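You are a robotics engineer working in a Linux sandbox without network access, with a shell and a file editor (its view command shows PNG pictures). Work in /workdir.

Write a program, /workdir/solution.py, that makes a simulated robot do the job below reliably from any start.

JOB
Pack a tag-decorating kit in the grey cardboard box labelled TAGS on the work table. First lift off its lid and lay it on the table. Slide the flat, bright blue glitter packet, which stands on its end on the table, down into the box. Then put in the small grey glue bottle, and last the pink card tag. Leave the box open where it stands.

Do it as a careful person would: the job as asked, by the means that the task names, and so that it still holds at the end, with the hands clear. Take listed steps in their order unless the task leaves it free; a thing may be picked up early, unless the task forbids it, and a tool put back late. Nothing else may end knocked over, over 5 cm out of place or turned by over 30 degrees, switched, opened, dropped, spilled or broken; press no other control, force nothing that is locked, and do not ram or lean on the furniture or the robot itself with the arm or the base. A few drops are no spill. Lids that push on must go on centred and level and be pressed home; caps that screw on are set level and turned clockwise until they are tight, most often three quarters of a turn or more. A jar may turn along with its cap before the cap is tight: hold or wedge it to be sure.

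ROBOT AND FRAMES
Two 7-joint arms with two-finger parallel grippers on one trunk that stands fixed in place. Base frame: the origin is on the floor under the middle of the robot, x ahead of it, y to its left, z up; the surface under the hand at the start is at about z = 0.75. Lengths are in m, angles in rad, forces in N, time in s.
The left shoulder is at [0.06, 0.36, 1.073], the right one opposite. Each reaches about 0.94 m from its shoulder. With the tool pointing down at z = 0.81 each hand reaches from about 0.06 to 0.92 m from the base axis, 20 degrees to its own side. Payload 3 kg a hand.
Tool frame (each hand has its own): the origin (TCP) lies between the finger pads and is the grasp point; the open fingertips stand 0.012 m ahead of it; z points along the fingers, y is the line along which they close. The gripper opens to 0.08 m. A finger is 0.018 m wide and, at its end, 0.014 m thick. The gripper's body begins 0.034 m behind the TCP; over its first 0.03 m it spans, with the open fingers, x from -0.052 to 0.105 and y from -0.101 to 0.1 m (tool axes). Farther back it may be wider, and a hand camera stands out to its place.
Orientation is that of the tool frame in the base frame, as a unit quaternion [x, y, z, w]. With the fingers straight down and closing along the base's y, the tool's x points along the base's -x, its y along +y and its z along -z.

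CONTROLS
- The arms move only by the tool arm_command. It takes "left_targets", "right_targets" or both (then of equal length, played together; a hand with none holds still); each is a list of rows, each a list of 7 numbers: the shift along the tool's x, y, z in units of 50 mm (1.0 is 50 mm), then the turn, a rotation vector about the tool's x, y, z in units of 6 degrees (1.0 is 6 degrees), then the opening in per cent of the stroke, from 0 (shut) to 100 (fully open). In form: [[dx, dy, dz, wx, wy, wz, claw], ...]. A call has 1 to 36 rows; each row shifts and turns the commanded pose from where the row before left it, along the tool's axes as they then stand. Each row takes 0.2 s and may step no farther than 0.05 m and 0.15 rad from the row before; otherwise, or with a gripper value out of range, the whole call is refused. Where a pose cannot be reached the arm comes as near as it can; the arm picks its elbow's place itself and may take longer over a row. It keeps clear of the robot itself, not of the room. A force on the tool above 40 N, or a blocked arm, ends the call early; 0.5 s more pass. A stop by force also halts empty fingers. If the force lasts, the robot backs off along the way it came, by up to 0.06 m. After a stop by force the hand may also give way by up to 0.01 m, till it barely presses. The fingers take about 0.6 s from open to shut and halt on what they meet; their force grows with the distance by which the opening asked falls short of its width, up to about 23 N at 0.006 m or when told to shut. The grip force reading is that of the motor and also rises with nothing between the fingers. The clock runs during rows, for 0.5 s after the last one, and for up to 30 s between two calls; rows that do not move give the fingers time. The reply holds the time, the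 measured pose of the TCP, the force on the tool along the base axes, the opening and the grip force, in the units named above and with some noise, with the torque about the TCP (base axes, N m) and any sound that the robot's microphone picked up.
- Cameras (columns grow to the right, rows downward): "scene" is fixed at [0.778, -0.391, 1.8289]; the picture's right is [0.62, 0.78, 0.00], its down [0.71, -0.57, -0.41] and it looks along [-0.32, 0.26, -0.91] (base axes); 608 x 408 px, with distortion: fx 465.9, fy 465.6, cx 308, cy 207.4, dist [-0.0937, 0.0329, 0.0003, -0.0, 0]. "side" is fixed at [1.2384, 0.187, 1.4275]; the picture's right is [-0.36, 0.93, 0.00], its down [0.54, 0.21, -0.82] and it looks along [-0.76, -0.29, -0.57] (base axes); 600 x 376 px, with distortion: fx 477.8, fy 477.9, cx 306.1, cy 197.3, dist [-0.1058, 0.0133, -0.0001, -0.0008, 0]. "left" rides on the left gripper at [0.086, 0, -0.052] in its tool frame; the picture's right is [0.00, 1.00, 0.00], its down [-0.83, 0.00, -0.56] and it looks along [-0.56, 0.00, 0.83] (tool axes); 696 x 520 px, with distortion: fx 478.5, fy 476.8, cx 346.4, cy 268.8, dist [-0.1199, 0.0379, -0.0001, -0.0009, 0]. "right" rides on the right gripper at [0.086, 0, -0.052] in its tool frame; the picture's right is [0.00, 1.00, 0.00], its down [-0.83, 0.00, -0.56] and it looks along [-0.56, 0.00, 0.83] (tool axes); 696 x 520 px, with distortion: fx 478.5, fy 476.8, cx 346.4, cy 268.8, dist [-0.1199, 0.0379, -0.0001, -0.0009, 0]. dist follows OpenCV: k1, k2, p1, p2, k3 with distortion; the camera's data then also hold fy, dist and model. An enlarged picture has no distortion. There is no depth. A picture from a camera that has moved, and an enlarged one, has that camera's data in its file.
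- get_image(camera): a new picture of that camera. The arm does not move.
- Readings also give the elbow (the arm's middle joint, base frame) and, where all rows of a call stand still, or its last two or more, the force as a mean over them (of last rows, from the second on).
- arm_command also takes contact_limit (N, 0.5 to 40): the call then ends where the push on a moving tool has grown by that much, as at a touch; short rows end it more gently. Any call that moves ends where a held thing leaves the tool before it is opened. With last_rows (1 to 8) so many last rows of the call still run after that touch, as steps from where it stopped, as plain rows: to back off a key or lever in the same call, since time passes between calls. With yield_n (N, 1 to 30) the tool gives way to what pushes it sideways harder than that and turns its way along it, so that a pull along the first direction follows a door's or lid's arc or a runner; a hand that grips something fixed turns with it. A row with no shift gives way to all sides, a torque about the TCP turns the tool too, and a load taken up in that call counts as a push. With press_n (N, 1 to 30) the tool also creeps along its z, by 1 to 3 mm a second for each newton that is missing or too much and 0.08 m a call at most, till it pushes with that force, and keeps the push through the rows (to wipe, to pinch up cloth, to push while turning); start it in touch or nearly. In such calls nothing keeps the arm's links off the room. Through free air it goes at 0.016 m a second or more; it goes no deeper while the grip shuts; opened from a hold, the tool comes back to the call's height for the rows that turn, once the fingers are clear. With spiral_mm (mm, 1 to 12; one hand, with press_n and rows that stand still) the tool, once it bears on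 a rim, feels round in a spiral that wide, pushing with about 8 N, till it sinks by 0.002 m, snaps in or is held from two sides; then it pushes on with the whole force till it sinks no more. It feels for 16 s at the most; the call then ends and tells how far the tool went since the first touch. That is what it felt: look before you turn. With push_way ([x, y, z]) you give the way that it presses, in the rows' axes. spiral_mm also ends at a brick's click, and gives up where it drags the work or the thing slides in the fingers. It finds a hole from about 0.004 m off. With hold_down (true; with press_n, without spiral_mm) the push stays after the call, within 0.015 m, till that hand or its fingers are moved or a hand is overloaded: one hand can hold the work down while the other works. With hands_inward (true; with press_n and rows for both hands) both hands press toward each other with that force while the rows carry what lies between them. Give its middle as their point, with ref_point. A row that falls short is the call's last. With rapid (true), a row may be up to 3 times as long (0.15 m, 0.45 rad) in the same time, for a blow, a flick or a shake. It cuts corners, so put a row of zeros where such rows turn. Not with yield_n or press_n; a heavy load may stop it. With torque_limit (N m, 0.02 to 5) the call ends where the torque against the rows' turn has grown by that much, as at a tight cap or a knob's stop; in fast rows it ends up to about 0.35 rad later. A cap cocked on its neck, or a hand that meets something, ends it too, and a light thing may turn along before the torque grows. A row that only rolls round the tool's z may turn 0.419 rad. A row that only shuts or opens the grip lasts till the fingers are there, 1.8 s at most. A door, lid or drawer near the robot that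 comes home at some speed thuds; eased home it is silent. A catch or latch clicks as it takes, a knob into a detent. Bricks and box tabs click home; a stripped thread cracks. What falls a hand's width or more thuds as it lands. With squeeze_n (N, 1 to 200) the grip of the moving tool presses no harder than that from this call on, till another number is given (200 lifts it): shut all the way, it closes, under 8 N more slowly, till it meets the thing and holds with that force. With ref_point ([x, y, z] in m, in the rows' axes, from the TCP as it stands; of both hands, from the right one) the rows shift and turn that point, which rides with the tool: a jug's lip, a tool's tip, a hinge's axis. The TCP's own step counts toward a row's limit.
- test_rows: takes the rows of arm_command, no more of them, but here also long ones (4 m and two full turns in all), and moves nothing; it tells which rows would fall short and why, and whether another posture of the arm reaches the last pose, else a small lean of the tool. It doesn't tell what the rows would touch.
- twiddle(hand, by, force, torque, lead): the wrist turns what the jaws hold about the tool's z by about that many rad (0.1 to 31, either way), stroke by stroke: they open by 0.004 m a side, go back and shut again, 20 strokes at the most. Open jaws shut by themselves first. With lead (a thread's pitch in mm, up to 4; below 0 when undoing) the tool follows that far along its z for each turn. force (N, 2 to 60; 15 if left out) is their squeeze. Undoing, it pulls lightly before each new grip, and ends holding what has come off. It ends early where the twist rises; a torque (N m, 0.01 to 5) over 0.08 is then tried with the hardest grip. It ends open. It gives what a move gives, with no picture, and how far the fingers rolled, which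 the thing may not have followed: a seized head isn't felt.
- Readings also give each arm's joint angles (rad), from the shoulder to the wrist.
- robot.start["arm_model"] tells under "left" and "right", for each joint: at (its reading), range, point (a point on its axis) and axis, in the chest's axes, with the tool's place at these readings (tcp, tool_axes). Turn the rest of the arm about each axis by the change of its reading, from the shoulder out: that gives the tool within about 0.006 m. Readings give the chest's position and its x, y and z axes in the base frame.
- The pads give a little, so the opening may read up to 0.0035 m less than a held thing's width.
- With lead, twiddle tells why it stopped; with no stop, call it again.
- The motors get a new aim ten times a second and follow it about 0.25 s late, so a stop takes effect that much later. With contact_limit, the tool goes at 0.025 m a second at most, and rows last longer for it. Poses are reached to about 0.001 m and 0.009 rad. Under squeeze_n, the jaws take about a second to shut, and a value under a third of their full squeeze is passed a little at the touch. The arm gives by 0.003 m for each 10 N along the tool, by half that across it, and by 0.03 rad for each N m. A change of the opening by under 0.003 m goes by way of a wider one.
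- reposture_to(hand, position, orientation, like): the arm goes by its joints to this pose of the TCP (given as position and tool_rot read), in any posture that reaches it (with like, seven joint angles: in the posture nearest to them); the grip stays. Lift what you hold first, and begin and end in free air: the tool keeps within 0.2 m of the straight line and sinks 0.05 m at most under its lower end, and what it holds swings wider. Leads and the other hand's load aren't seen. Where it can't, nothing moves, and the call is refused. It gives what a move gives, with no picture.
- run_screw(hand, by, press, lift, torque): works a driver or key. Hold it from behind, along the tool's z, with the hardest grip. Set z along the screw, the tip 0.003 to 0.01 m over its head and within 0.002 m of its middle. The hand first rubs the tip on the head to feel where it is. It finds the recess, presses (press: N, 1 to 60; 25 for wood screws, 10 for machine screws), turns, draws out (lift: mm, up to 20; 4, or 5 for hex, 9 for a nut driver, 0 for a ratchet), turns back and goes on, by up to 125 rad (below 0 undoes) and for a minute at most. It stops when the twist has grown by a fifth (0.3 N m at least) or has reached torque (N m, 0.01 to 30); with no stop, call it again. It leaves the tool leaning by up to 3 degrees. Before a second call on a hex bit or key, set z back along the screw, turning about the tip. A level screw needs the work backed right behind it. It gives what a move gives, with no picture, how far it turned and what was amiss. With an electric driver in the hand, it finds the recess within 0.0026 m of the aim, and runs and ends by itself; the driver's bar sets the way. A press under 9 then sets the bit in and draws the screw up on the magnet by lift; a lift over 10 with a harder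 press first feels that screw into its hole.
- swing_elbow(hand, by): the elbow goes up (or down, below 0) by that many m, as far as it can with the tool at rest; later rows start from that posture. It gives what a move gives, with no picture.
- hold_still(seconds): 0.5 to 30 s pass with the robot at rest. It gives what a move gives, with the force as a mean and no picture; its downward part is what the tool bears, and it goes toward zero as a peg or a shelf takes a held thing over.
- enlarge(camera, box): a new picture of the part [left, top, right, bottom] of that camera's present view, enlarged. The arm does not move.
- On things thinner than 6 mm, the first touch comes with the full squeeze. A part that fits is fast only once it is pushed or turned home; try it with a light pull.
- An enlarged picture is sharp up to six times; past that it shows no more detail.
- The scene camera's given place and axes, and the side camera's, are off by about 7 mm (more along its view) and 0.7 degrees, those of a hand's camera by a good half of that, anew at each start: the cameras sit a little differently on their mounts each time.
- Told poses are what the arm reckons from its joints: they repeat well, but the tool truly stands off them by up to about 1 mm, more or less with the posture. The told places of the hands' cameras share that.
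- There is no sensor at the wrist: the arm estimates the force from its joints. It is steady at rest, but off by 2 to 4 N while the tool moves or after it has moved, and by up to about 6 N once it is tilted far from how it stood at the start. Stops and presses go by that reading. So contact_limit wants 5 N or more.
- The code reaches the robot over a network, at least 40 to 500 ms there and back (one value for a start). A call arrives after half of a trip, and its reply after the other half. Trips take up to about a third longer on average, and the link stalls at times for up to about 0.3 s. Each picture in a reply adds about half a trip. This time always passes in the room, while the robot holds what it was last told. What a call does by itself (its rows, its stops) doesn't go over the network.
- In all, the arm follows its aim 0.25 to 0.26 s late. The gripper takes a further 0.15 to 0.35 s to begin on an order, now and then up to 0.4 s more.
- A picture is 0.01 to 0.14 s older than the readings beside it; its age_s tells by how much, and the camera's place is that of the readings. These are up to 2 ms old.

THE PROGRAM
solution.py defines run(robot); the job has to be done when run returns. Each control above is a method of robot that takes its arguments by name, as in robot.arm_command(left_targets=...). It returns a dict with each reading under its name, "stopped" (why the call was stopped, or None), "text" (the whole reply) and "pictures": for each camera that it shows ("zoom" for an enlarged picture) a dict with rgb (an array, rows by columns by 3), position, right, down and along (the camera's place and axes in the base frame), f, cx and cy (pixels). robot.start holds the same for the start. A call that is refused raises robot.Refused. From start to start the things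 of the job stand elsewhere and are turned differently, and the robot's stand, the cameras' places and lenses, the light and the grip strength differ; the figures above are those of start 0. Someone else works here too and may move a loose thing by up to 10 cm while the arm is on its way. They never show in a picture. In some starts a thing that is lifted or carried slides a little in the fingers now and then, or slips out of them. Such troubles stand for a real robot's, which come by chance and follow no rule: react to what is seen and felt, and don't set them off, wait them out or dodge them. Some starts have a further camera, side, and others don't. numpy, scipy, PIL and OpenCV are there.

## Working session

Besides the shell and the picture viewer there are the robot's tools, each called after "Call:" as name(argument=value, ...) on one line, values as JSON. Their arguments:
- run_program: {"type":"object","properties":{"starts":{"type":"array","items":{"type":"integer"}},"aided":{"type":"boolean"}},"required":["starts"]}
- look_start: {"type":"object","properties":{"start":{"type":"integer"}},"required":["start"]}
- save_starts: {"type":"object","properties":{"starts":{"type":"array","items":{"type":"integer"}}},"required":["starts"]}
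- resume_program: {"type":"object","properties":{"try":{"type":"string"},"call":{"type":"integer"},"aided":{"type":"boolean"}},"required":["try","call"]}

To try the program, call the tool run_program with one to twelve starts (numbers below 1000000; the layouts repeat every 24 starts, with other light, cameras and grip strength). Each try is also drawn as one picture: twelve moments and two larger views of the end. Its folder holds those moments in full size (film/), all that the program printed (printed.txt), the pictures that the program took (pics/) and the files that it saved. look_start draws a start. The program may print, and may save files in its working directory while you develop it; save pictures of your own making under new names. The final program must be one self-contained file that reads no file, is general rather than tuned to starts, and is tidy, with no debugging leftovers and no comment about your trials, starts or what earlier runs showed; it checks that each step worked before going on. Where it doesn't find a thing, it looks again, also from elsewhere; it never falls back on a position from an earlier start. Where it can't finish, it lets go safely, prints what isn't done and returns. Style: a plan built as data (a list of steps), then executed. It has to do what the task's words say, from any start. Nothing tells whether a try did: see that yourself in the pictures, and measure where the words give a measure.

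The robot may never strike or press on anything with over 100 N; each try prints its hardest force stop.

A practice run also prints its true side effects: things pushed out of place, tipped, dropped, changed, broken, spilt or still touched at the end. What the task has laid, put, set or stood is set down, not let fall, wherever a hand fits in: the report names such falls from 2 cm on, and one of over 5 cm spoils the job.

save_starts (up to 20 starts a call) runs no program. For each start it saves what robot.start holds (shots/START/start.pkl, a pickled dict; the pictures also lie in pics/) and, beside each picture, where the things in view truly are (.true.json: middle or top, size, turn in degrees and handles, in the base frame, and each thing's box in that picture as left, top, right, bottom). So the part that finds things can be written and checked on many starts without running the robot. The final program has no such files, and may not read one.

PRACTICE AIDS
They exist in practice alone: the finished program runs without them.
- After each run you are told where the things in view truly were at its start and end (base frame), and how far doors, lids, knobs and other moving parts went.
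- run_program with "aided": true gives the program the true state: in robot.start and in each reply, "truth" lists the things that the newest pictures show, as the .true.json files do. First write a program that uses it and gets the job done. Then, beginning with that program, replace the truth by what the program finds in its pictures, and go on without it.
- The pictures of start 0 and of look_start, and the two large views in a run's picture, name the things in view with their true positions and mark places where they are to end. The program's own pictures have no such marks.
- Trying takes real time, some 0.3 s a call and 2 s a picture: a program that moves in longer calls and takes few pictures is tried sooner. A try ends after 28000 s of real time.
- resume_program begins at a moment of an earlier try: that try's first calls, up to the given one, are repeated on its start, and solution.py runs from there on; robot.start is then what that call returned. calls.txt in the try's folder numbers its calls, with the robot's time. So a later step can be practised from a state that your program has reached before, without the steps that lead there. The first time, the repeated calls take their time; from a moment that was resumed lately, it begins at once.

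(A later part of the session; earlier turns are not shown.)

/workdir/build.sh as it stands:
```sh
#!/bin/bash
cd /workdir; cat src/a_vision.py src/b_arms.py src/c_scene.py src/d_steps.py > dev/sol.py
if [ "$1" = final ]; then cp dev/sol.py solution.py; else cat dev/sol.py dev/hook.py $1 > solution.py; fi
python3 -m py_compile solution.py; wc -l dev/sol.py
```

```bash
cd /workdir && head -c 29000 src/d_steps.py
```

```text
class Job:
    """Everything that the steps share."""

    def __init__(self, robot):
        self.arms = Arms(robot)
        self.scene = Scene(robot, self.arms)
        self.packed = {}  # pose of each packed thing in the box's frame


def cheapest(options, complaint, accept=lambda choice: True, tries=12):
    """The accepted choice of least cost among (cost, choice) pairs."""
    for cost, choice in sorted(options, key=lambda option: option[0])[:tries]:
        if np.isfinite(cost) and accept(choice):
            return choice
    raise Trouble(complaint)


# ---------------------------------------------------------------- looking over the table

def survey(job):
    scene = job.scene
    views = scene.sweep(SWEEPS[0])
    for camera in scene.cameras.values():
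        learn_cast(camera, [view for view in views if view.camera is camera])
    for shape in (SHUT_BOX, TAG):
        scene.locate(shape, views)
    for hand in HANDS:
        if not scene.cameras[hand].mount.any():
            scene.calibrate(hand, min((SHUT_BOX, TAG), key=lambda s: abs(scene.poses[s][1, 3] - SHOULDER[hand][1])))
    for shape in (PACKET, BOTTLE):
        scene.locate(shape, views)
    scene.table = Table(scene.views, [apply(pose, cuboid(shape.half + 0.008)) for shape, pose in scene.obstacles()])


def surveyed(job):
    return job.scene.table is not None and len(job.scene.poses) == 4


# ---------------------------------------------------------------- the lid
# It is wider than a gripper opens, so it is clamped between the fingertips of both hands. A hold is
# [x, y, z of the lid's middle, bearing of the left hand, half span, left tilt, right tilt].

LID_OPENING = 0.044
LID_CONTACT = vec(-0.009, 0, FINGERTIP)
LID_PRELOAD = 0.003
LID_BEARINGS = (30 * DEG, 150 * DEG)
LID_TILTS = vec(18, 25, 32, 40, 48, 56) * DEG
LID_CARRY = TABLE + 0.22


def holding(hold, hand):
    outward = hold[3] + (np.pi if hand == "right" else 0)
    pose = tool((0, 0, 0), outward + np.pi, -hold[5 + HANDS.index(hand)])
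    return shifted(pose, hold[:3] + hold[4] * heading(outward) - apply(pose, LID_CONTACT))


def changed(hold, wider=0.0, higher=0.0):
    return hold + vec(0, 0, higher, 0, wider, 0, 0)


def hold_paths(*holds):
    return {hand: [holding(hold, hand) for hold in holds] for hand in HANDS}


def lid_pose(hold):
    return frame(hold[:3], UP * (hold[3] + (0 if hold[4] > LID.half[:2].mean() else np.pi / 2)))


def lid_hold_at(box, quarter, tilts):
    """The hold across the lid's length or, a quarter turn on, across its width."""
    axis = (bearing(box[:3, 0]) + quarter * np.pi / 2) % np.pi
    return vec(*apply(box, LID_SEAT), axis, LID.half[quarter], *tilts)


def lid_pickups(scene):
    """Ways to take hold of the lid, with their costs."""
    box, points = scene.poses[SHUT_BOX], hand_points(LID_OPENING)

    def cost(hand, quarter, tilt):
        hold = lid_hold_at(box, quarter, (tilt, tilt))
        poses = [holding(changed(hold, wider, higher), hand) for wider, higher in ((0, 0), (0.02, 0), (0, 0.08))]
        gap = min(scene.gap(apply(pose, points), SHUT_BOX) for pose in poses)
        return max(strain(hand, pose) for pose in poses) + tightness(gap, 0.006, 0.02) + tilt

    for quarter, tilts in itertools.product((0, 1), itertools.product(LID_TILTS, repeat=2)):
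        hold = lid_hold_at(box, quarter, tilts)
        if LID_BEARINGS[0] <= hold[3] <= LID_BEARINGS[1]:
            yield sum(cost(hand, quarter, tilt) for hand, tilt in zip(HANDS, tilts)) + 0.5 * quarter, hold


def lid_place_cost(scene, hold, pickup):
    """How poor a place for the lid is: it wants bare wood, room for both hands and a free way for the tag."""
    table, pose = scene.table, lid_pose(hold)
    rim = apply(pose, LID_RIM)
    cost = (tightness(table.inside(rim).min(), 0.012, 0.04) + tightness(table.room(rim).min(), 0.006, 0.02)
            + tightness(scene.gap(rim), 0.015, 0.06) + 0.5 * abs(hold[3] - pickup[3]))
    if not np.isfinite(cost) or scene.gap(hold[None, :3]) < LID.half[1]:
        return np.inf
    for hand in HANDS:
        grip = holding(changed(hold, 0.008), hand)
        points = apply(grip, LID_HAND)
        cost += strain(hand, grip) + tightness(scene.gap(points, TAG), 0.016, 0.04)
        cost += 3 * (table.room(points[points[:, 2] < TABLE + 0.04]).min() < 0.008)
    tag = place(scene.poses[TAG])
    ways = (np.linspace(tag, table.spot(STAGING, across), 20) for across in PINCH_PLACES["right"])
    return cost + 3 * min(ramp(min(LID.distance(pose, way).min(), scene.gap(way[-1:], TAG, BOTTLE, PACKET)), 0.08, 0.02)
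                          for way in ways)


LID_RIM = shell((*LID.half[:2], 0), (0, 0, -0.008), pitch=0.012)
LID_HAND = hand_points(LID_OPENING)


def lid_places(scene, pickup):
    for inside, across, axis in itertools.product(np.arange(0.06, 0.4, 0.02), np.arange(-0.36, 0.37, 0.02),
                                                  np.linspace(*LID_BEARINGS, 9)):
        middle = scene.table.spot(inside, across) + UP * LID.half[2]
        hold = vec(*middle, axis, pickup[4], LID_TILTS[0], LID_TILTS[0])
        yield lid_place_cost(scene, hold, pickup), hold


def carry(start, end):
    """Holds in short steps from one to the other, at the height of carrying."""
    start, end = (changed(hold, higher=LID_CARRY - hold[2]) for hold in (start, end))
    count = max(np.linalg.norm((end - start)[:3]) / 0.015, abs(end - start)[3:].max() / 0.04)
    return np.linspace(start, end, int(count) + 2)


def lid_place(job, pickup, lead_in):
    """The best place for the lid that both arms can carry it to."""
    def reachable(hold):
        way = carry(pickup, hold)
        return (all(np.isfinite(strain(hand, holding(step, hand))) for step in way for hand in HANDS)
                and job.arms.can_follow(hold_paths(*lead_in, *way[np.linspace(0, len(way) - 1, 5).astype(int)], hold)))
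    return cheapest(lid_places(job.scene, pickup), "there is no room for the lid", reachable, tries=40)


def straddle_lid(job):
    """Bring the hands to either side of the lid; gives the hold and the place for the lid."""
    arms, scene = job.arms, job.scene
    for _ in range(3):
        arms.park(*HANDS)
        arms.claw.update(dict.fromkeys(HANDS, LID_OPENING))
        hold = cheapest(lid_pickups(scene), "the lid is out of reach",
                        lambda hold: arms.can_follow(hold_paths(changed(hold, 0.06, 0.14), hold)), tries=30)
        above = changed(hold, 0.06, 0.14)
        goal = lid_place(job, hold, [above, hold])
        arms.move({hand: [overhead(hand, holding(above, hand))] for hand in HANDS})
        for higher, guard in ((0.05, {}), (0, dict(contact_limit=12))):
            arms.move(hold_paths(changed(hold, 0.02, higher)), **guard)
            if not scene.follow([scene.snap(hand) for hand in HANDS], SHUT_BOX):
                raise Trouble("the box is no longer where it was")
            before, hold = hold, lid_hold_at(scene.poses[SHUT_BOX], int(hold[4] < LID.half[0]), hold[5:])
            if np.linalg.norm((hold - before)[:3]) > 0.01 or abs(hold[3] - before[3]) > 5 * DEG:
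                break
        else:
            return hold, goal
    raise Trouble("the box keeps moving")


def clamp_lid(arms, hold):
    """Close both hands on the lid until they are felt to press; gives the preload."""
    def squeeze():
        return (arms.force("left") - arms.force("right")) @ heading(hold[3]) / 2
    arms.move(hold_paths(changed(hold, 0.008)), step=0.01)
    arms.move(hold_paths(changed(hold, 0.004)), step=0.002)
    loose = squeeze()
    for preload in LID_PRELOAD + vec(0, 0.001, 0.002):
        arms.move(hold_paths(changed(hold, -preload)), step=0.002)
        if squeeze() - loose > 6:
            return preload
    raise Trouble("the lid is not felt between the hands")


def lay_lid(job):
    arms, scene = job.arms, job.scene
    hold, goal = straddle_lid(job)
    preload = clamp_lid(arms, hold)

    def bring(*holds, step=0.02):
        arms.move(hold_paths(*(changed(hold, -preload) for hold in holds)), step=step)
    bring(changed(hold, higher=0.03), step=0.005)
    scene.poses[BOX] = scene.poses.pop(SHUT_BOX)
    for _ in range(3):
        way = carry(hold, goal)
        bring(*way)
        hold = way[-1]
        lid = apply(lid_pose(hold), cuboid(LID.half + 0.003))
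        views = [scene.snap(hand).without([lid]) for hand in HANDS]
        for shape in (BOX, PACKET, BOTTLE, TAG):
            if apart(scene.poses[shape], lid_pose(goal)) < 0.35:
                scene.follow(views, shape)
        if np.isfinite(lid_place_cost(scene, goal, hold)):
            break
        goal = lid_place(job, hold, [])
    bring(changed(goal, higher=0.02))
    bring(goal, step=0.004)
    scene.poses[LID] = lid_pose(goal)
    arms.move(hold_paths(changed(goal, 0.012, 0.002)), step=0.004)
    arms.move(hold_paths(changed(goal, 0.012, 0.05), changed(goal, 0.02, 0.2), changed(goal, 0.06, 0.28)), step=0.03)


def lid_lies(job):
    scene = job.scene
    if LID in scene.poses and scene.inspect(LID, scene.poses[LID]):
        return True
    scene.poses.pop(LID, None)
    if BOX in scene.poses:
        box = scene.poses.pop(BOX)
        view = scene.look(scene.nearer_hand(place(box)), place(box))
        shut = fit([view], SHUT_BOX, box).merit > fit([view], BOX, box).merit
        scene.poses[SHUT_BOX if shut else BOX] = box
    if SHUT_BOX in scene.poses:
        scene.locate(SHUT_BOX)
        return False
    scene.locate(LID)
    return True


# ---------------------------------------------------------------- putting things into the box
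# The packet stands across the box toward one end; the bottle and the tag share the other end.

BOX_FLOOR, BOX_RIM, BOX_WALL = TABLE + 0.004, TABLE + 2 * BOX.half[2], 0.003
SLOTS = {PACKET: (-0.021, 0, 90), BOTTLE: (0.033, 0.018, 90), TAG: (0.036, -0.005, 0)}  # along, across, degrees


@dataclass(eq=False)
class Load:
    """A thing in a hand: its pose in the tool frame and its width between the fingers."""
    shape: Shape
    pose: np.ndarray
    width: float


def slots(job, shape):
    """Where the thing may stand in the box's frame, given what is in there already."""
    along, across, turn = SLOTS[shape]
    ends = [-np.sign(job.packed[PACKET][0, 3])] if PACKET in job.packed else (-1, 1)
    sides = [np.sign(job.packed[BOTTLE][1, 3])] if BOTTLE in job.packed else (-1, 1)
    height = BOX_FLOOR + shape.half[2] - TABLE - BOX.half[2]
    return [frame((along * end, across * side, height), UP * (turn + half) * DEG) @ frame(turn=(0, flip, 0))
            for end, side, half, flip in itertools.product(ends, sides, (0, 180), (0, np.pi))]


def stowings(job, hand, load):
    """Tool poses that stand the held thing in the box, with their costs."""
    box = job.scene.poses[BOX]
    for slot in slots(job, load.shape):
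        pose = box @ slot @ inverse(load.pose)
        if abs(load.pose[1, 1]) > 0.9 and pose[2, 2] < -np.cos((25 if load.shape is TAG else 10) * DEG):
            cost = max(strain(hand, pose), strain(hand, shifted(pose, UP * 0.15)))
            yield cost + 0.1 * abs(stance(hand, pose)[3] - stance(hand, job.arms.aim[hand])[3]), (slot, pose)


def stowing_cost(job, hand, load):
    return min((cost for cost, _ in stowings(job, hand, load)), default=np.inf)


IN_FINGERS = vec(0.006, 0.001, 0.004, 0.01, 0.15, 0.02)


def see_load(job, hand, view):
    """Measure how the thing sits in the fingers; tells whether it is there."""
    load, grip = job.arms.load[hand], job.arms.pose(hand)
    best = None
    for turn, slip in itertools.product(vec(0, -8, 8, -20, 20, -35, 35) * DEG, (0, 0.008)):
        guess = grip @ frame((0, 0, slip), (0, turn, 0)) @ load.pose
        sighting = fit([view], load.shape, guess, IN_FINGERS, grip, reaches=(24, 16, 8, 5, 3, 3))
        best = sighting if best is None or sighting.merit > best.merit else best
        if best.match > 0.85:
            break
    if best.good:
        load.pose = inverse(grip) @ best.pose
    return best.good


def line_up(job, hand):
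    """Hold the thing just over its place in the box, going by a look at both; gives the slot and the final pose."""
    arms, scene = job.arms, job.scene
    load = arms.load[hand]
    for looks in range(6):
        slot, pose = cheapest(stowings(job, hand, load), f"the {load.shape.name} cannot be put in as it is held")
        above = shifted(pose, UP * (BOX_RIM - BOX_FLOOR + 0.015))
        if looks and apart(arms.pose(hand), above) < 0.003 and angle_between(arms.pose(hand), above) < 2 * DEG:
            arms.trim(hand, above)
            return slot, pose
        arms.travel(hand, above)
        view = scene.snap(hand)
        if load.shape is not TAG and not see_load(job, hand, view):
            raise Trouble(f"the {load.shape.name} is not seen in the fingers")
        held = apply(arms.pose(hand) @ load.pose, cuboid(load.shape.half + 0.002))
        if not scene.follow([view.without([held])], BOX):
            scene.locate(BOX)
    raise Trouble(f"the {load.shape.name} does not line up with the box")


def stow(job, hand):
    """Lower the held thing into the box until it stands or the hand meets the rim, and let go."""
    arms = job.arms
    load = arms.load[hand]
    for _ in range(3):
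        slot, pose = line_up(job, hand)
        over_rim = apply(pose, PALM[abs(PALM[:, 1]) < BOX.half[0] + 0.02])[:, 2].min() - BOX_RIM
        way = arms.pose(hand)[2, 3] - pose[2, 3] + min(over_rim, 0)
        left = arms.feel(hand, -UP * (way + 0.003))
        if left < 0.012:
            break
        arms.shift(hand, UP * (way + 0.003 - left), step=0.01)
    else:
        raise Trouble(f"the {load.shape.name} catches on the way in")
    arms.shift(hand, UP * 0.001)
    let_go(job, hand, load.width + 0.005)
    job.packed[load.shape] = slot


def let_go(job, hand, opening):
    arms = job.arms
    arms.load[hand] = None
    arms.grip(hand, min(opening, STROKE))
    arms.shift(hand, -0.07 * arms.aim[hand][:3, 2], step=0.01)


def in_box(job, shape):
    """Look down into the box for the thing."""
    scene = job.scene
    if job.arms.load["left"] or job.arms.load["right"]:
        return False
    for turn, aside in ((0, 0), (80, 0.025), (-80, -0.025)):
        box = scene.poses[BOX]
        slot = job.packed.get(shape, np.eye(4))
        spot = apply(box, (slot[0, 3], aside, BOX.half[2]))
        view = scene.look(scene.nearer_hand(spot), spot, turn * DEG, 0.22, 34 * DEG)
        if not scene.follow([view], BOX):
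            scene.locate(BOX)
            continue
        mouth = view.cover(apply(scene.poses[BOX], cuboid(vec(*BOX.half[:2] - 2 * BOX_WALL, 0), (0, 0, BOX.half[2]))))
        if shown_inside(view, shape, mouth):
            return True
    job.packed.pop(shape, None)
    return False


def shown_inside(view, shape, mouth):
    colour = view.colour("pale" if shape is BOTTLE else shape.colour)
    patch = cv2.morphologyEx(np.uint8((colour > 0.5) & mouth), cv2.MORPH_OPEN, np.ones((3, 3)))
    return patch.sum() > {PACKET: 3000, BOTTLE: 250, TAG: 300}[shape]


# ---------------------------------------------------------------- the packet and the bottle
# Each hold is a cost, the height and sideways offset of the grasp on the thing, and the hand's pitch to its axis.
# The slanted holds stand a fallen thing up or draw it away from a neighbour.

HOLDS = {
    PACKET: [(0, 0.0495, 0, 0), (0.3, 0.0545, 0, 0), (0.6, 0.0545, 0.015, 0), (0.6, 0.0545, -0.015, 0)]
            + [(1, 0.035, 0, pitch) for pitch in (-70, -45, -20, 20, 45, 70)],
    BOTTLE: [(0, 0.0445, 0, 0)] + [(1, 0.038, 0, pitch) for pitch in (-45, -25, 25, 45)]
            + [(1, -0.002, -0.005 * np.sign(pitch), pitch) for pitch in (-70, -45, 45, 70)],
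}
HOVER = 0.042


@dataclass(eq=False)
class Grasp:
    hand: str
    pose: np.ndarray
    opening: float
    load: Load

    @property
    def hover(self):
        return self.pose @ frame((0, 0, -HOVER))


def grips(shape, pose):
    """Tool poses that grasp the thing with the jaws closing level, as (cost, pose, load)."""
    spins = turns(24, 2 * np.pi) if shape is BOTTLE else turns(4, 2 * np.pi) + turns(4, 2 * np.pi, (np.pi, 0, 0))
    for spin, (cost, height, offset, pitch) in itertools.product(spins, HOLDS[shape]):
        grip = pose @ spin @ tool((offset, 0, height), 0, pitch * DEG)
        if abs(grip[2, 1]) < 0.1 and grip[2, 2] < -0.5:
            if shape is BOTTLE:
                yield cost, grip, Load(shape, inverse(grip) @ pose @ spin, 0.016 if height > 0.025 else 0.028)
            else:
                yield cost, grip, Load(shape, inverse(grip) @ pose, 2 * abs(spin[:3, 1]) @ shape.half)


def grasps(job, shape):
    """Grasps with their costs; one that cannot put the thing straight into the box costs more."""
    scene = job.scene
    pose = scene.poses[shape]
    for cost, grip, load in grips(shape, pose):
        cost += tightness(shape.distance(pose, apply(grip, HAND_BODY)).min(), 0.003, 0.006)
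        for hand in HANDS:
            effort = cost + max(strain(hand, grip), strain(hand, grip @ frame((0, 0, -HOVER))))
            if not np.isfinite(effort):
                continue
            effort += min(stowing_cost(job, hand, load), 4) + 0.1 * angle_between(grip, job.arms.aim[hand])
            for penalty, slack in ((0, 0.03), (0.3, 0.014)):
                grasp = Grasp(hand, grip, min(load.width + slack, STROKE), load)
                points = np.vstack([apply(at, hand_points(grasp.opening)) for at in (grip, grasp.hover)])
                room = tightness(scene.gap(points, shape, TAG), 0.003, 0.015)
                yield effort + penalty + room + tightness(points[:, 2].min() - TABLE, 0.0005, 0.003), grasp


def fetch(job, shape):
    """Pick the thing up; gives the hand that has it."""
    arms, scene = job.arms, job.scene

    def leads_on(grasp):
        onward = min(stowing_cost(job, grasp.hand, grasp.load),
                     min((cost for cost, _ in rests(job, grasp.hand, grasp.load)), default=np.inf))
        arms.park(OTHER[grasp.hand])
        return np.isfinite(onward) and arms.can_follow({grasp.hand: arms.route(grasp.hand, grasp.hover) + [grasp.pose]})

    for _ in range(4):
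        grasp = cheapest(grasps(job, shape), f"the {shape.name} cannot be grasped where it is", leads_on, tries=24)
        hand, before = grasp.hand, scene.poses[shape]
        arms.claw[hand] = grasp.opening
        arms.travel(hand, grasp.hover)
        if not scene.follow([scene.snap(hand)], shape):
            scene.locate(shape)
        elif apart(before, scene.poses[shape]) < 0.005 and angle_between(before, scene.poses[shape]) < 5 * DEG:
            break
    else:
        raise Trouble(f"the {shape.name} keeps moving")
    grasp.pose = scene.poses[shape] @ inverse(before) @ grasp.pose
    arms.trim(hand, grasp.hover)
    if arms.feel(hand, HOVER * grasp.pose[:3, 2], limit=8) > 0.005:
        raise Trouble(f"the fingers met something on their way to the {shape.name}")
    arms.grip(hand, 0)
    if abs(arms.opening(hand) + 0.0015 - grasp.load.width) > 0.005:
        let_go(job, hand, grasp.opening)
        raise Trouble(f"the fingers did not close on the {shape.name}")
    arms.load[hand] = grasp.load
    del scene.poses[shape]
    arms.shift(hand, UP * 0.03, step=0.01)
    return hand


def rests(job, hand, load):
    """Places and tool poses for standing the held thing on the table, with their costs."""
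    scene, table = job.scene, job.scene.table
    here, box = place(job.arms.aim[hand]), place(scene.poses[BOX])

    def spot_cost(spot):
        handy = min(sum(tightness(spare_reach(h, tool(at + 0.12 * UP, 0)), 0.02, 0.08) for at in (spot, box))
                    for h in HANDS)
        gap = min([shape.distance(pose, spot) for shape, pose in scene.obstacles(load.shape)])
        return (tightness(table.room(spot[None])[0], 0.05, 0.08) + tightness(gap, 0.06, 0.14) + min(handy, 3)
                + tightness(table.inside(spot), 0.06, 0.12) + tightness(spare_reach(hand, tool(spot, 0)), 0, 0.15)
                + np.linalg.norm(spot - here))

    spots = [table.spot(inside, across) for inside in np.arange(0.08, 0.3, 0.04) for across in np.arange(-0.56, 0.45, 0.04)]
    tips = [(50 * DEG * side + flip, 0, 0) for side in ((-1, 1) if load.shape is TAG else (0,)) for flip in (0, np.pi)]
    points = hand_points(min(load.width + 0.02, STROKE))
    for cost, spot in sorted(((spot_cost(spot), spot) for spot in spots), key=lambda pair: pair[0])[:20]:
        for turn in (turn for tip in tips for turn in turns(12, 2 * np.pi, tip)):
            rest = load.shape.resting(spot, turn)
            pose = rest @ inverse(load.pose)
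            if pose[2, 2] < -0.3 and np.isfinite(cost + strain(hand, pose)):
                body = apply(pose, points)
                room = min(scene.gap(body, load.shape), body[:, 2].min() - TABLE)
                yield cost + strain(hand, pose) + tightness(room, 0.006, 0.03), rest


def set_down(job, hand):
    """Stand the held thing on a free spot of the table."""
    arms, scene = job.arms, job.scene
    load = arms.load[hand]

    def over(rest, height):
        return shifted(rest @ inverse(load.pose), UP * height)
    arms.park(OTHER[hand])
    rest = cheapest(rests(job, hand, load), f"there is no place to set the {load.shape.name} down",
                    lambda rest: arms.can_follow({hand: arms.route(hand, over(rest, 0))}), tries=30)
    arms.travel(hand, over(rest, 0.04))
    if load.shape is not TAG:
        see_load(job, hand, scene.snap(hand))
        arms.move({hand: [over(rest, 0.015)]}, step=0.01, turn=0.06)
    arms.feel(hand, -UP * (arms.pose(hand)[2, 3] - over(rest, -0.004)[2, 3]), limit=5)
    let_go(job, hand, load.width + 0.02)
    scene.poses[load.shape] = rest


def pack(job, shape):
    if shape not in job.scene.poses:
        job.scene.locate(shape)
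    for _ in range(3):
        hand = fetch(job, shape)
        if np.isfinite(stowing_cost(job, hand, job.arms.load[hand])):
            return stow(job, hand)
        set_down(job, hand)
        job.scene.locate(shape)
    raise Trouble(f"no grasp brings the {shape.name} to the box")


# ---------------------------------------------------------------- the tag
# It lies too flat to be gripped and would buckle between the jaws, so the fingertips slide it until one end
# juts over the table's edge, where it is pinched by its faces.

STAGING, BRINK = 0.062, 0.015  # the tag's middle from the edge: before the last stroke, and after it
PINCH_PLACES = {"right": (0.05, 0.1, 0.15, 0.2), "left": (-0.05, -0.1, -0.15, -0.2)}
TAG_RIM = shell((TAG.half[0], 0, TAG.half[2]), pitch=0.02)
DRAG_CELL = 4


@dataclass(eq=False)
class Stroke:
    hand: str
    press: np.ndarray
    opening: float
    middle: np.ndarray
    shift: np.ndarray
    turn: float

    def motion(self, share):
        return shifted(about(self.middle, UP * self.turn * share), self.shift * share)


def tag_skew(scene):
    return wrap(bearing(scene.poses[TAG][:3, 2]) - scene.table.inward, np.pi)


def drag_tolls(scene, points):
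    """What it costs, by the metre, to slide the tag through these places."""
    room = np.min([scene.table.room(points), scene.table.inside(points) + 0.025]
                  + [shape.distance(pose, points) - 0.015 * (shape is BOX) for shape, pose in scene.obstacles(TAG)], 0)
    return 1 + 6 * ramp(room, 0.085, 0.035) + 60 * ramp(room, 0.035, 0.025)


def drag_costs(scene, goal):
    """A function that gives the cost of the best way from a place to the goal."""
    grid = Table.GRID[::DRAG_CELL, ::DRAG_CELL]
    toll = drag_tolls(scene, grid) * DRAG_CELL * Table.CELL
    distance = np.linalg.norm(grid - goal, axis=-1)
    cost = np.where(distance < 0.015, distance, 1e3)
    for _ in range(120):
        for way in itertools.product((-1, 0, 1), repeat=2):
            cost = np.minimum(cost, np.roll(cost, way, (0, 1)) + toll * np.hypot(*way))
    return lambda point: scene.table.lookup(cost, point[None], DRAG_CELL)[0]


def pinch_path(hand, middle, axis):
    """From over the table, round its edge and onto the end of a tag that lies along this bearing."""
    yaw = axis - SIDE[hand] * np.pi / 2
    end = vec(*middle[:2], TABLE) - TAG.half[2] * heading(axis)
    grip = tool(end, yaw, 0, -SIDE[hand] * 60 * DEG) @ frame((0, 0, 0.003))
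    back = shifted(grip, -0.03 * heading(axis))
    return [tool((*(end + 0.1 * heading(axis))[:2], TRAVEL), yaw), shifted(back, UP * 0.12), back, grip]


def pinched_tag(reverse=False):
    return Load(TAG, frame((0, 0, TAG.half[2] + 0.001), (0, np.pi * reverse, 0)), 0.001)


def can_pinch(job, hand, middle, axis):
    job.arms.park(OTHER[hand])
    path = pinch_path(hand, middle, axis)
    return job.arms.can_follow({hand: job.arms.route(hand, path[0]) + path[1:]})


def pinch_place(job):
    """The hand that is to pinch the tag, and where along the edge."""
    scene, table = job.scene, job.scene.table
    to_tag = drag_costs(scene, vec(*place(scene.poses[TAG])[:2], TABLE))
    options = []
    for hand, across in ((hand, across) for hand in HANDS for across in PINCH_PLACES[hand]):
        way = np.linspace(table.spot(STAGING, across), table.spot(BRINK, across), 5)
        cost = to_tag(way[0]) + tightness(scene.gap(way, TAG), 0.04, 0.11) + 0.3 * stowing_cost(job, hand, pinched_tag())
        options.append((cost, (hand, across)))
    return cheapest(options, "there is no free stretch of the table's edge",
                    lambda choice: can_pinch(job, choice[0], table.spot(BRINK, choice[1]), table.inward))


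def tag_moves(scene, across):
    """Shifts and turns that bring the tag nearer to the edge, the best first."""
    table, skew = scene.table, tag_skew(scene)
    middle, staging = vec(*place(scene.poses[TAG])[:2], TABLE), table.spot(STAGING, across)
    to_goal = drag_costs(scene, staging)
    shifts = [length * heading(way) for length in (0.04, 0.08, 0.12) for way in np.arange(0, 360, 15) * DEG]
    shifts += [np.zeros(3)] + [staging - middle] * int(np.linalg.norm(staging - middle) < 0.14)
    moves = []
    for shift, turn in itertools.product(shifts, (-skew, -skew / 2, 0) if abs(skew) > 8 * DEG else (0,)):
        passage = drag_tolls(scene, np.linspace(middle, middle + shift, 8)).mean() * np.linalg.norm(shift)
        if turn or np.linalg.norm(shift) > 0.01:
            moves.append((to_goal(middle + shift) + 0.5 * passage + 0.3 * abs(skew + turn), shift, turn))
    aside = abs((middle - staging) @ heading(table.inward + np.pi / 2))
    if abs(skew) < 15 * DEG and aside < 0.025 and table.inside(middle) < 0.13:
        moves.append((-1, (BRINK - table.inside(middle)) * heading(table.inward), 0))
    return [move[1:] for move in sorted(moves, key=lambda move: move[0])]


def strokes(job, shift, turn):
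    """Ways to make this move with the fingertips, with their costs. Only spread fingers can turn the tag."""
    scene, table = job.scene, job.scene.table
    tag = scene.poses[TAG]
    middle, axis = vec(*place(tag)[:2], TABLE), bearing(tag[:3, 2])
    shares = np.linspace(0, 1, 6)
    presses = [(0, 0.068, 0, axis + side * np.pi / 2) for side in (-1, 1)]
    if not turn:
        presses += [(0.1 + 5 * abs(offset) + 0.1 * abs(np.sin(yaw)), 0.016, offset, axis + yaw)
                    for offset in (0, -0.012, 0.012, -0.022, 0.022) for yaw in np.arange(0, 360, 30) * DEG]
    for cost, opening, offset, yaw in presses:
        press = tool(middle + offset * heading(axis) + FINGERTIP * UP, yaw)
        motions = [Stroke(None, press, opening, middle, shift, turn).motion(share) for share in shares]
        rims = [apply(motion @ tag, TAG_RIM) for motion in motions]
        rooms = [min(scene.gap(rim, TAG), table.room(rim).min()) for rim in rims]
        if min(rooms) < min(rooms[0] - 0.001, 0.008):
            return
        poses = [motion @ press for motion in motions]
        tips = apply(poses[-1], np.vstack(fingers(opening))[[0, 2, 6, 8, 63, 65, 69, 71]])
        cost += tightness(table.inside(tips).min(), 0.003, 0.015)
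        cost += tightness(min(scene.gap(apply(pose, hand_points(opening)), TAG) for pose in poses), 0.005, 0.025)
        for hand in HANDS if np.isfinite(cost) else ():
            effort = max(strain(hand, pose) for pose in poses) + 0.2 * min(apart(job.arms.aim[hand], press), 0.5)
            if abs(stance(hand, poses[-1])[3] - stance(hand, press)[3] - turn) < 0.1:
                yield cost + 0.5 * effort, Stroke(hand, press, opening, middle, shift, turn)


def next_stroke(job, across):
    for shift, turn in tag_moves(job.scene, across)[:80]:
        cost, stroke = min(strokes(job, shift, turn), key=lambda option: option[0], default=(np.inf, None))
        if np.isfinite(cost):
            return stroke
    raise Trouble("the tag cannot be slid from where it is")


def drag(job, stroke):
    """Press the fingertips on the tag and make the stroke, unless the tag turns out to lie elsewhere."""
    arms, scene, hand = job.arms, job.scene, stroke.hand
    before = scene.poses[TAG]
    arms.claw[hand] = stroke.
```

```bash
cd /workdir && tail -c +29001 src/d_steps.py; cat dev/hook.py
```

```text
opening
    arms.travel(hand, shifted(stroke.press, UP * 0.025))
    if not scene.follow([scene.snap(hand)], TAG):
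        return scene.locate(TAG)
    if apart(before, scene.poses[TAG]) > 0.005 or angle_between(before, scene.poses[TAG]) > 5 * DEG:
        return
    press = scene.poses[TAG] @ inverse(before) @ stroke.press
    arms.trim(hand, shifted(press, UP * 0.02), within=0.001)
    if not 0.001 < arms.feel(hand, -UP * 0.026, limit=5) < 0.014:
        raise Trouble("the fingertips did not come down on the tag")
    press[2, 3] = arms.pose(hand)[2, 3]
    count = int(max(np.linalg.norm(stroke.shift) / 0.0045, abs(stroke.turn) / 0.038)) + 2
    path = [press] * 3 + [stroke.motion(share) @ press for share in np.linspace(0, 1, count)]
    arms.send({hand: path}, step=0.006, turn=0.05, press_n=10)
    moved = arms.pose(hand) @ inverse(press) @ scene.poses[TAG]
    scene.poses[TAG] = TAG.resting(place(moved), frame(turn=UP * (bearing(moved[:3, 2]) - bearing(before[:3, 2]))) @ before)
    arms.move({hand: [shifted(arms.aim[hand], UP * height) for height in (0.004, 0.008, 0.1)]}, step=0.025)
    if not scene.follow([scene.snap(hand)], TAG):
        scene.locate(TAG)


def slide_to_edge(job):
    """Slide the tag until it juts over the edge; gives the hand that is to pinch it."""
    scene, table = job.scene, job.scene.table
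    hand, across = pinch_place(job)
    for _ in range(16):
        middle, skew = place(scene.poses[TAG]), tag_skew(scene)
        jutting = BRINK - 0.005 < table.inside(middle) < BRINK + 0.006
        if jutting and abs(skew) < 18 * DEG and can_pinch(job, hand, middle, table.inward + skew):
            return hand
        drag(job, next_stroke(job, across))
    raise Trouble("the tag does not get to the table's edge")


def pinch(job, hand):
    """Take the jutting end of the tag between the pads and lift it off the table."""
    arms, scene = job.arms, job.scene
    before = scene.poses[TAG]
    axis = scene.table.inward + tag_skew(scene)
    entry, above, back, grip = pinch_path(hand, place(before), axis)
    arms.claw[hand] = 0.032
    arms.travel(hand, entry)
    arms.move({hand: [above, shifted(back, UP * 0.06)]}, step=0.03)
    if not scene.follow([scene.snap(hand)], TAG) or apart(before, scene.poses[TAG]) > 0.008:
        arms.move({hand: [above, entry]})
        raise Trouble("the tag is no longer at the edge")
    arms.move({hand: [back]}, contact_limit=12)
    arms.trim(hand, back)
    arms.move({hand: [grip]}, contact_limit=12)
    arms.grip(hand, 0, squeeze_n=4)
    for height in (0.01, 0.025, 0.05, 0.09):  # the jaws close further as the tag swings into line with them
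        arms.send({hand: [shifted(grip, height * (UP + 0.05 * heading(axis)))]}, step=0.005)
    arms.grip(hand, 0, squeeze_n=200)
    arms.load[hand] = pinched_tag(reverse=before[:3, 2] @ heading(axis) < 0)
    del scene.poses[TAG]
    arms.move({hand: [shifted(grip, 0.15 * UP + 0.08 * heading(axis)), entry]}, step=0.03, turn=0.1)


def show_tag(job, hand):
    """Let the other hand's camera measure how the tag hangs; the hand's own camera sees only its edge."""
    arms, scene, other = job.arms, job.scene, OTHER[hand]
    x, y, _ = place(scene.poses[BOX])
    grip = tool((np.clip(x, scene.table.edge + 0.12, 0.6), np.clip(y, -0.25, 0.25), TRAVEL + 0.01), 0)
    arms.travel(hand, grip)
    for turn in (0, 25 * DEG):
        viewer = tool((0, 0, 0), -SIDE[other] * (np.pi / 2 - turn), -36 * DEG)
        viewer = shifted(viewer, apply(grip, (0, 0, 0.05)) - apply(viewer, CAMERA_AT + 0.34 * CAMERA_WAY))
        arms.travel(other, viewer, alone=False)
        view = scene.snap(other).without(apply(arms.pose(hand), body) for body in (PALM, *fingers(0, 0.003)))
        if see_load(job, hand, view):
            return
    arms.load[hand] = None
    raise Trouble("the tag is not in the fingers")


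def pack_tag(job):
    job.scene.locate(TAG)
    hand = slide_to_edge(job)
    pinch(job, hand)
    show_tag(job, hand)
    stow(job, hand)


# ---------------------------------------------------------------- the plan

@dataclass
class Step:
    title: str
    act: Callable
    check: Callable
    tries: int = 4


PLAN = [
    Step("find the things on the table", survey, surveyed, tries=3),
    Step("lay the lid on the table", lay_lid, lid_lies),
    Step("slide the glitter packet into the box", lambda job: pack(job, PACKET), lambda job: in_box(job, PACKET)),
    Step("put the glue bottle into the box", lambda job: pack(job, BOTTLE), lambda job: in_box(job, BOTTLE)),
    Step("put the card tag into the box", pack_tag, lambda job: in_box(job, TAG), tries=5),
]


def free_hands(job):
    """Set down whatever is still held, and raise both hands clear of the things."""
    arms = job.arms
    for hand in HANDS:
        load = arms.load[hand]
        if load and (load.shape is TAG or arms.opening(hand) > 0.004):
            set_down(job, hand)
        arms.load[hand] = None
    for hand in HANDS:
        if arms.aim[hand][2, 3] < GUARDED:
            arms.send({hand: [overhead(hand, arms.aim[hand])]}, step=0.02)
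        arms.claw[hand] = STROKE


def attempt(robot, job, action):
    """Run an action; gives its result, or None if it met trouble."""
    try:
        return action(job)
    except (Trouble, robot.Refused) as trouble:
        print("Trouble:", trouble)
        return None


def carry_out(robot, job, step):
    for _ in range(step.tries):
        attempt(robot, job, step.act)
        attempt(robot, job, free_hands)
        if attempt(robot, job, step.check):
            return True
    return False


def run(robot):
    job = Job(robot)
    for index, step in enumerate(PLAN):
        if not carry_out(robot, job, step):
            print("Not done:", "; ".join(left.title for left in PLAN[index:]))
            break
        print("Done:", step.title)
    attempt(robot, job, free_hands)
    attempt(robot, job, lambda job: job.arms.park(*HANDS))


# ======== development hook (not part of the final program)
import time as _time, pickle as _pickle, traceback as _tb
np.set_printoptions(precision=3, suppress=True, linewidth=200)
_J = {}
_LOG = open('log.txt', 'w')
def _say(*a):
    j = _J.get('job'); print(f"[{j.arms.reading['time'] if j else 0:6.1f} c{_J.get('n',0)}]", *a, file=_LOG, flush=True)
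def _fmt(p): return f"{place(p)*1000 if True else 0}".replace('\n','') + f" x{np.degrees(bearing(p[:3,0])):.1f} z{p[:3,2].round(2)}"
_NAMES = {'shut box':'grey tag box lid','box':'grey tag box','lid':'grey tag box lid','glitter packet':'blue glitter pack','glue bottle':'small glue bottle','card tag':'pink card tag'}
def _true(shape):
    t = _J.get('truth', {}).get(_NAMES[shape.name]); return '' if not t else f"TRUE {np.array(t['centre'])*1000} {t['yaw']} tilt {t.get('tilt')}"
class _Robot:
    def __init__(s, r): s.r = r; s.start = r.start; s.Refused = r.Refused
    def __getattr__(s, name):
        def call(**k):
            out = getattr(s.r, name)(**k); _J['n'] = _J.get('n', 0) + 1
            for t in out.get('truth') or []: _J.setdefault('truth', {})[t['name']] = t
            if name == 'test_rows' and 'fall short' in out['text']: _say('   test:', out['text'][:260].replace('\n', ' '))
            if name == 'arm_command':
                for w in ('thud', 'click', 'crack', 'sound'):
                    if w in out['text']: _say('   SOUND', out['text'][max(0, out['text'].index(w)-60):][:160].replace('\n', ' ')); break
            return out
        return call
_send = Arms.send
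def _send2(self, paths, step=0.04, turn=0.14, **o):
    r = _send(self, paths, step, turn, **o)
    for h, p in paths.items():
        s = stance(h, self.pose(h))
        _say(f"  {h[0]} {(s[:3]*1000).round(1)} {np.degrees(s[3:]).round(1)} err {((place(self.pose(h))-place(p[-1]))*1000).round(1)} {np.degrees(angle_between(self.pose(h),p[-1])):.1f} F {self.force(h)} op {self.opening(h)}", o or '', (r or '')[:110])
    return r
Arms.send = _send2
_fit = fit
def fit(views, shape, pose, *a, **k):
    s = _fit(views, shape, pose, *a, **k); _J['last'] = s; return s
_follow = Scene.follow
def _follow2(self, views, shape, guess=None, near=0.15):
    g = self.poses[shape] if guess is None else guess
    ok = _follow(self, views, shape, guess, near); p = self.poses[shape] if ok else g
    vs = [self.unblocked(v, shape, p) for v in views]; s = _fit(vs, shape, p, reaches=(3,))
    _say(f"follow {shape.name} {ok} m{s.match:.2f} s{s.seen:.2f} {(place(p)*1000).round(1)} x{np.degrees(bearing(p[:3,0])):.1f} up{p[2,2]:.0f} moved {apart(p,g)*1000:.1f}", _true(shape))
    if not ok or s.match < 0.8: _draw(vs[0], shape, p, 'weak')
    return ok
Scene.follow = _follow2
def _draw(v, sh, pose, tag):
    im = np.ascontiguousarray((v.rgb[:, :, ::-1] * (0.6 + 0.4 * v.open[..., None])).astype('u1'))
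    p, m, n, f, fr = edges(v, sh, pose, 3)
    for a, b, c in zip(v.project(apply(pose, p)), f, fr):
        if c: cv2.circle(im, tuple(int(x) for x in a.round()), 1, (0, 255, 0) if b else (0, 0, 255), -1)
    cv2.imwrite(f"dbg_{_J['n']:03d}_{tag}_{sh.name.split()[-1]}.jpg", im)
_see = see_load
def see_load(job, hand, view):
    ok = _see(job, hand, view); l = job.arms.load[hand]; w = job.arms.pose(hand) @ l.pose; s = _fit([view], l.shape, w, IN_FINGERS*1e-3, reaches=(3,))
    _say(f"load {l.shape.name} {ok} m{s.match:.2f} s{s.seen:.2f} in hand {(place(l.pose)*1000).round(1)} lean {np.degrees(np.arcsin(l.pose[:2,2])).round(1)} world {(place(w)*1000).round(1)}", _true(l.shape))
    _draw(view, l.shape, w, 'load'); return ok
_shown = shown_inside
def shown_inside(view, shape, mouth):
    c = view.colour("pale" if shape is BOTTLE else shape.colour); ok = _shown(view, shape, mouth)
    _say('inside', shape.name, ok, int(((c > 0.5) & mouth).sum()), _true(shape), _true(BOX))
    np.savez_compressed(f"in_{_J['n']:03d}_{shape.name.split()[-1]}.npz", rgb=view.rgb.astype('u1'), mouth=mouth, cast=view.camera.cast); return ok
def _wrap(name, show=lambda r: ''):
    f = globals()[name]
    def g(*a, **k):
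        t = _time.process_time(); _say('>', name)
        try: r = f(*a, **k)
        except Trouble as e: _say('! Trouble in', name, str(e)[:200]); raise
        _say('<', name, show(r), f'cpu {_time.process_time()-t:.1f}'); return r
    globals()[name] = g
_h = lambda h: np.append((h[:3]*1000).round(), [np.degrees(h[3]).round(), h[4]*1000, *np.degrees(h[5:])])
_wrap('straddle_lid', lambda r: (_h(r[0]), _h(r[1]))); _wrap('lid_place', _h); _wrap('clamp_lid', str)
for _n in ('fetch', 'pinch_place', 'slide_to_edge'): _wrap(_n, str)
for _n in ('set_down', 'stow', 'pinch', 'show_tag'): _wrap(_n)
_wrap('next_stroke', lambda s: f"{s.hand} op {s.opening} shift {(s.shift*1000).round()} turn {np.degrees(s.turn):.0f}")
_attempt = attempt
def attempt(robot, job, action):
    _J['job'] = job
    def act(job):
        try: return action(job)
        except (Trouble, robot.Refused) as e: _say('TROUBLE', str(e)[:300]); raise
    r = _attempt(robot, job, act)
    if action is survey and job.scene.table: _say('edge', job.scene.table.edge, np.degrees(job.scene.table.inward), [(c.mount*1000).round(1) for c in job.scene.cameras.values()]); cv2.imwrite('room.jpg', np.uint8(np.clip(job.scene.table.rooms*2500, 0, 255)))
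    return r
_run = run
def run(robot):
    import io, contextlib
    buf = io.StringIO(); t = _time.time()
    try:
        with contextlib.redirect_stdout(buf): _run(_Robot(robot))
    except Exception: _say(_tb.format_exc()); print(_tb.format_exc()[-700:])
    lines = buf.getvalue().splitlines()
    print(sum(l.startswith('Done') for l in lines), 'done;', ' | '.join(l[:110] for l in lines if not l.startswith('Done')), f"calls {_J['n']} sim {_J['job'].arms.reading['time']} real {_time.time()-t:.0f}")
```

```bash
cd /workdir && ./build.sh
```

```text
1528 dev/sol.py
```

Call:
run_program(starts=[38], aided=true)

```text
start 38: the program ran to its end; ended at 172 s after 71 calls; force stops 0; side effects: none; picture: runs/013_start38/film.png
truly, at the start (base frame, m): grey tag box lid middle [0.545, -0.052, 0.882], turned 166.0 degrees; work table top [0.83, -0.05, 0.75], turned -90.0 degrees; blue glitter pack middle [0.505, -0.185, 0.806], turned 139.0 degrees; small glue bottle middle [0.571, 0.271, 0.792], turned -43.0 degrees; pink card tag middle [0.477, 0.159, 0.75], turned 115.0 degrees; grey tag box middle [0.545, -0.052, 0.82], turned 166.0 degrees; wooden paste brush middle [0.75, 0.16, 0.758], turned -88.0 degrees
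truly, at the end (base frame, m): grey tag box lid middle [0.545, -0.052, 0.882], turned 166.0 degrees; work table top [0.83, -0.05, 0.75], turned -90.0 degrees; blue glitter pack middle [0.505, -0.185, 0.806], turned 139.0 degrees; small glue bottle middle [0.571, 0.271, 0.792], turned -43.0 degrees; pink card tag middle [0.477, 0.159, 0.75], turned 115.0 degrees; blue glued book block middle [0.553, 0.61, 0.786], turned 3.0 degrees; rust glued book block middle [0.55, 0.61, 0.762], turned 0.0 degrees; teal painted board middle [0.55, -0.71, 0.751], turned -86.0 degrees; punch lever middle [0.786, -0.65, 0.844], turned to -0.0 degrees (shut 0.0, open 13.0); rubber stamp middle [0.705, 0.545, 0.789], turned -90.0 degrees
truly, parts that move: punch lever turns from 0 (shut) to 13 (open) degrees: -0 at the start, -0 to -0 on the way, -0 at the end; left table drawer slides from 0 (shut) to 320 (open) mm: 0 at the start, 0 to 0 on the way, 0 at the end
1 done; Trouble: the box is no longer where it was | Trouble: the box is no longer where it was | Trouble: the box is no longer where it was | Trouble: the box is no longer where it was | Not done: lay the lid on the table; slide the glitter packet into the box; put the glue bottle into the box; p calls 71 sim 172.3 real 165
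```

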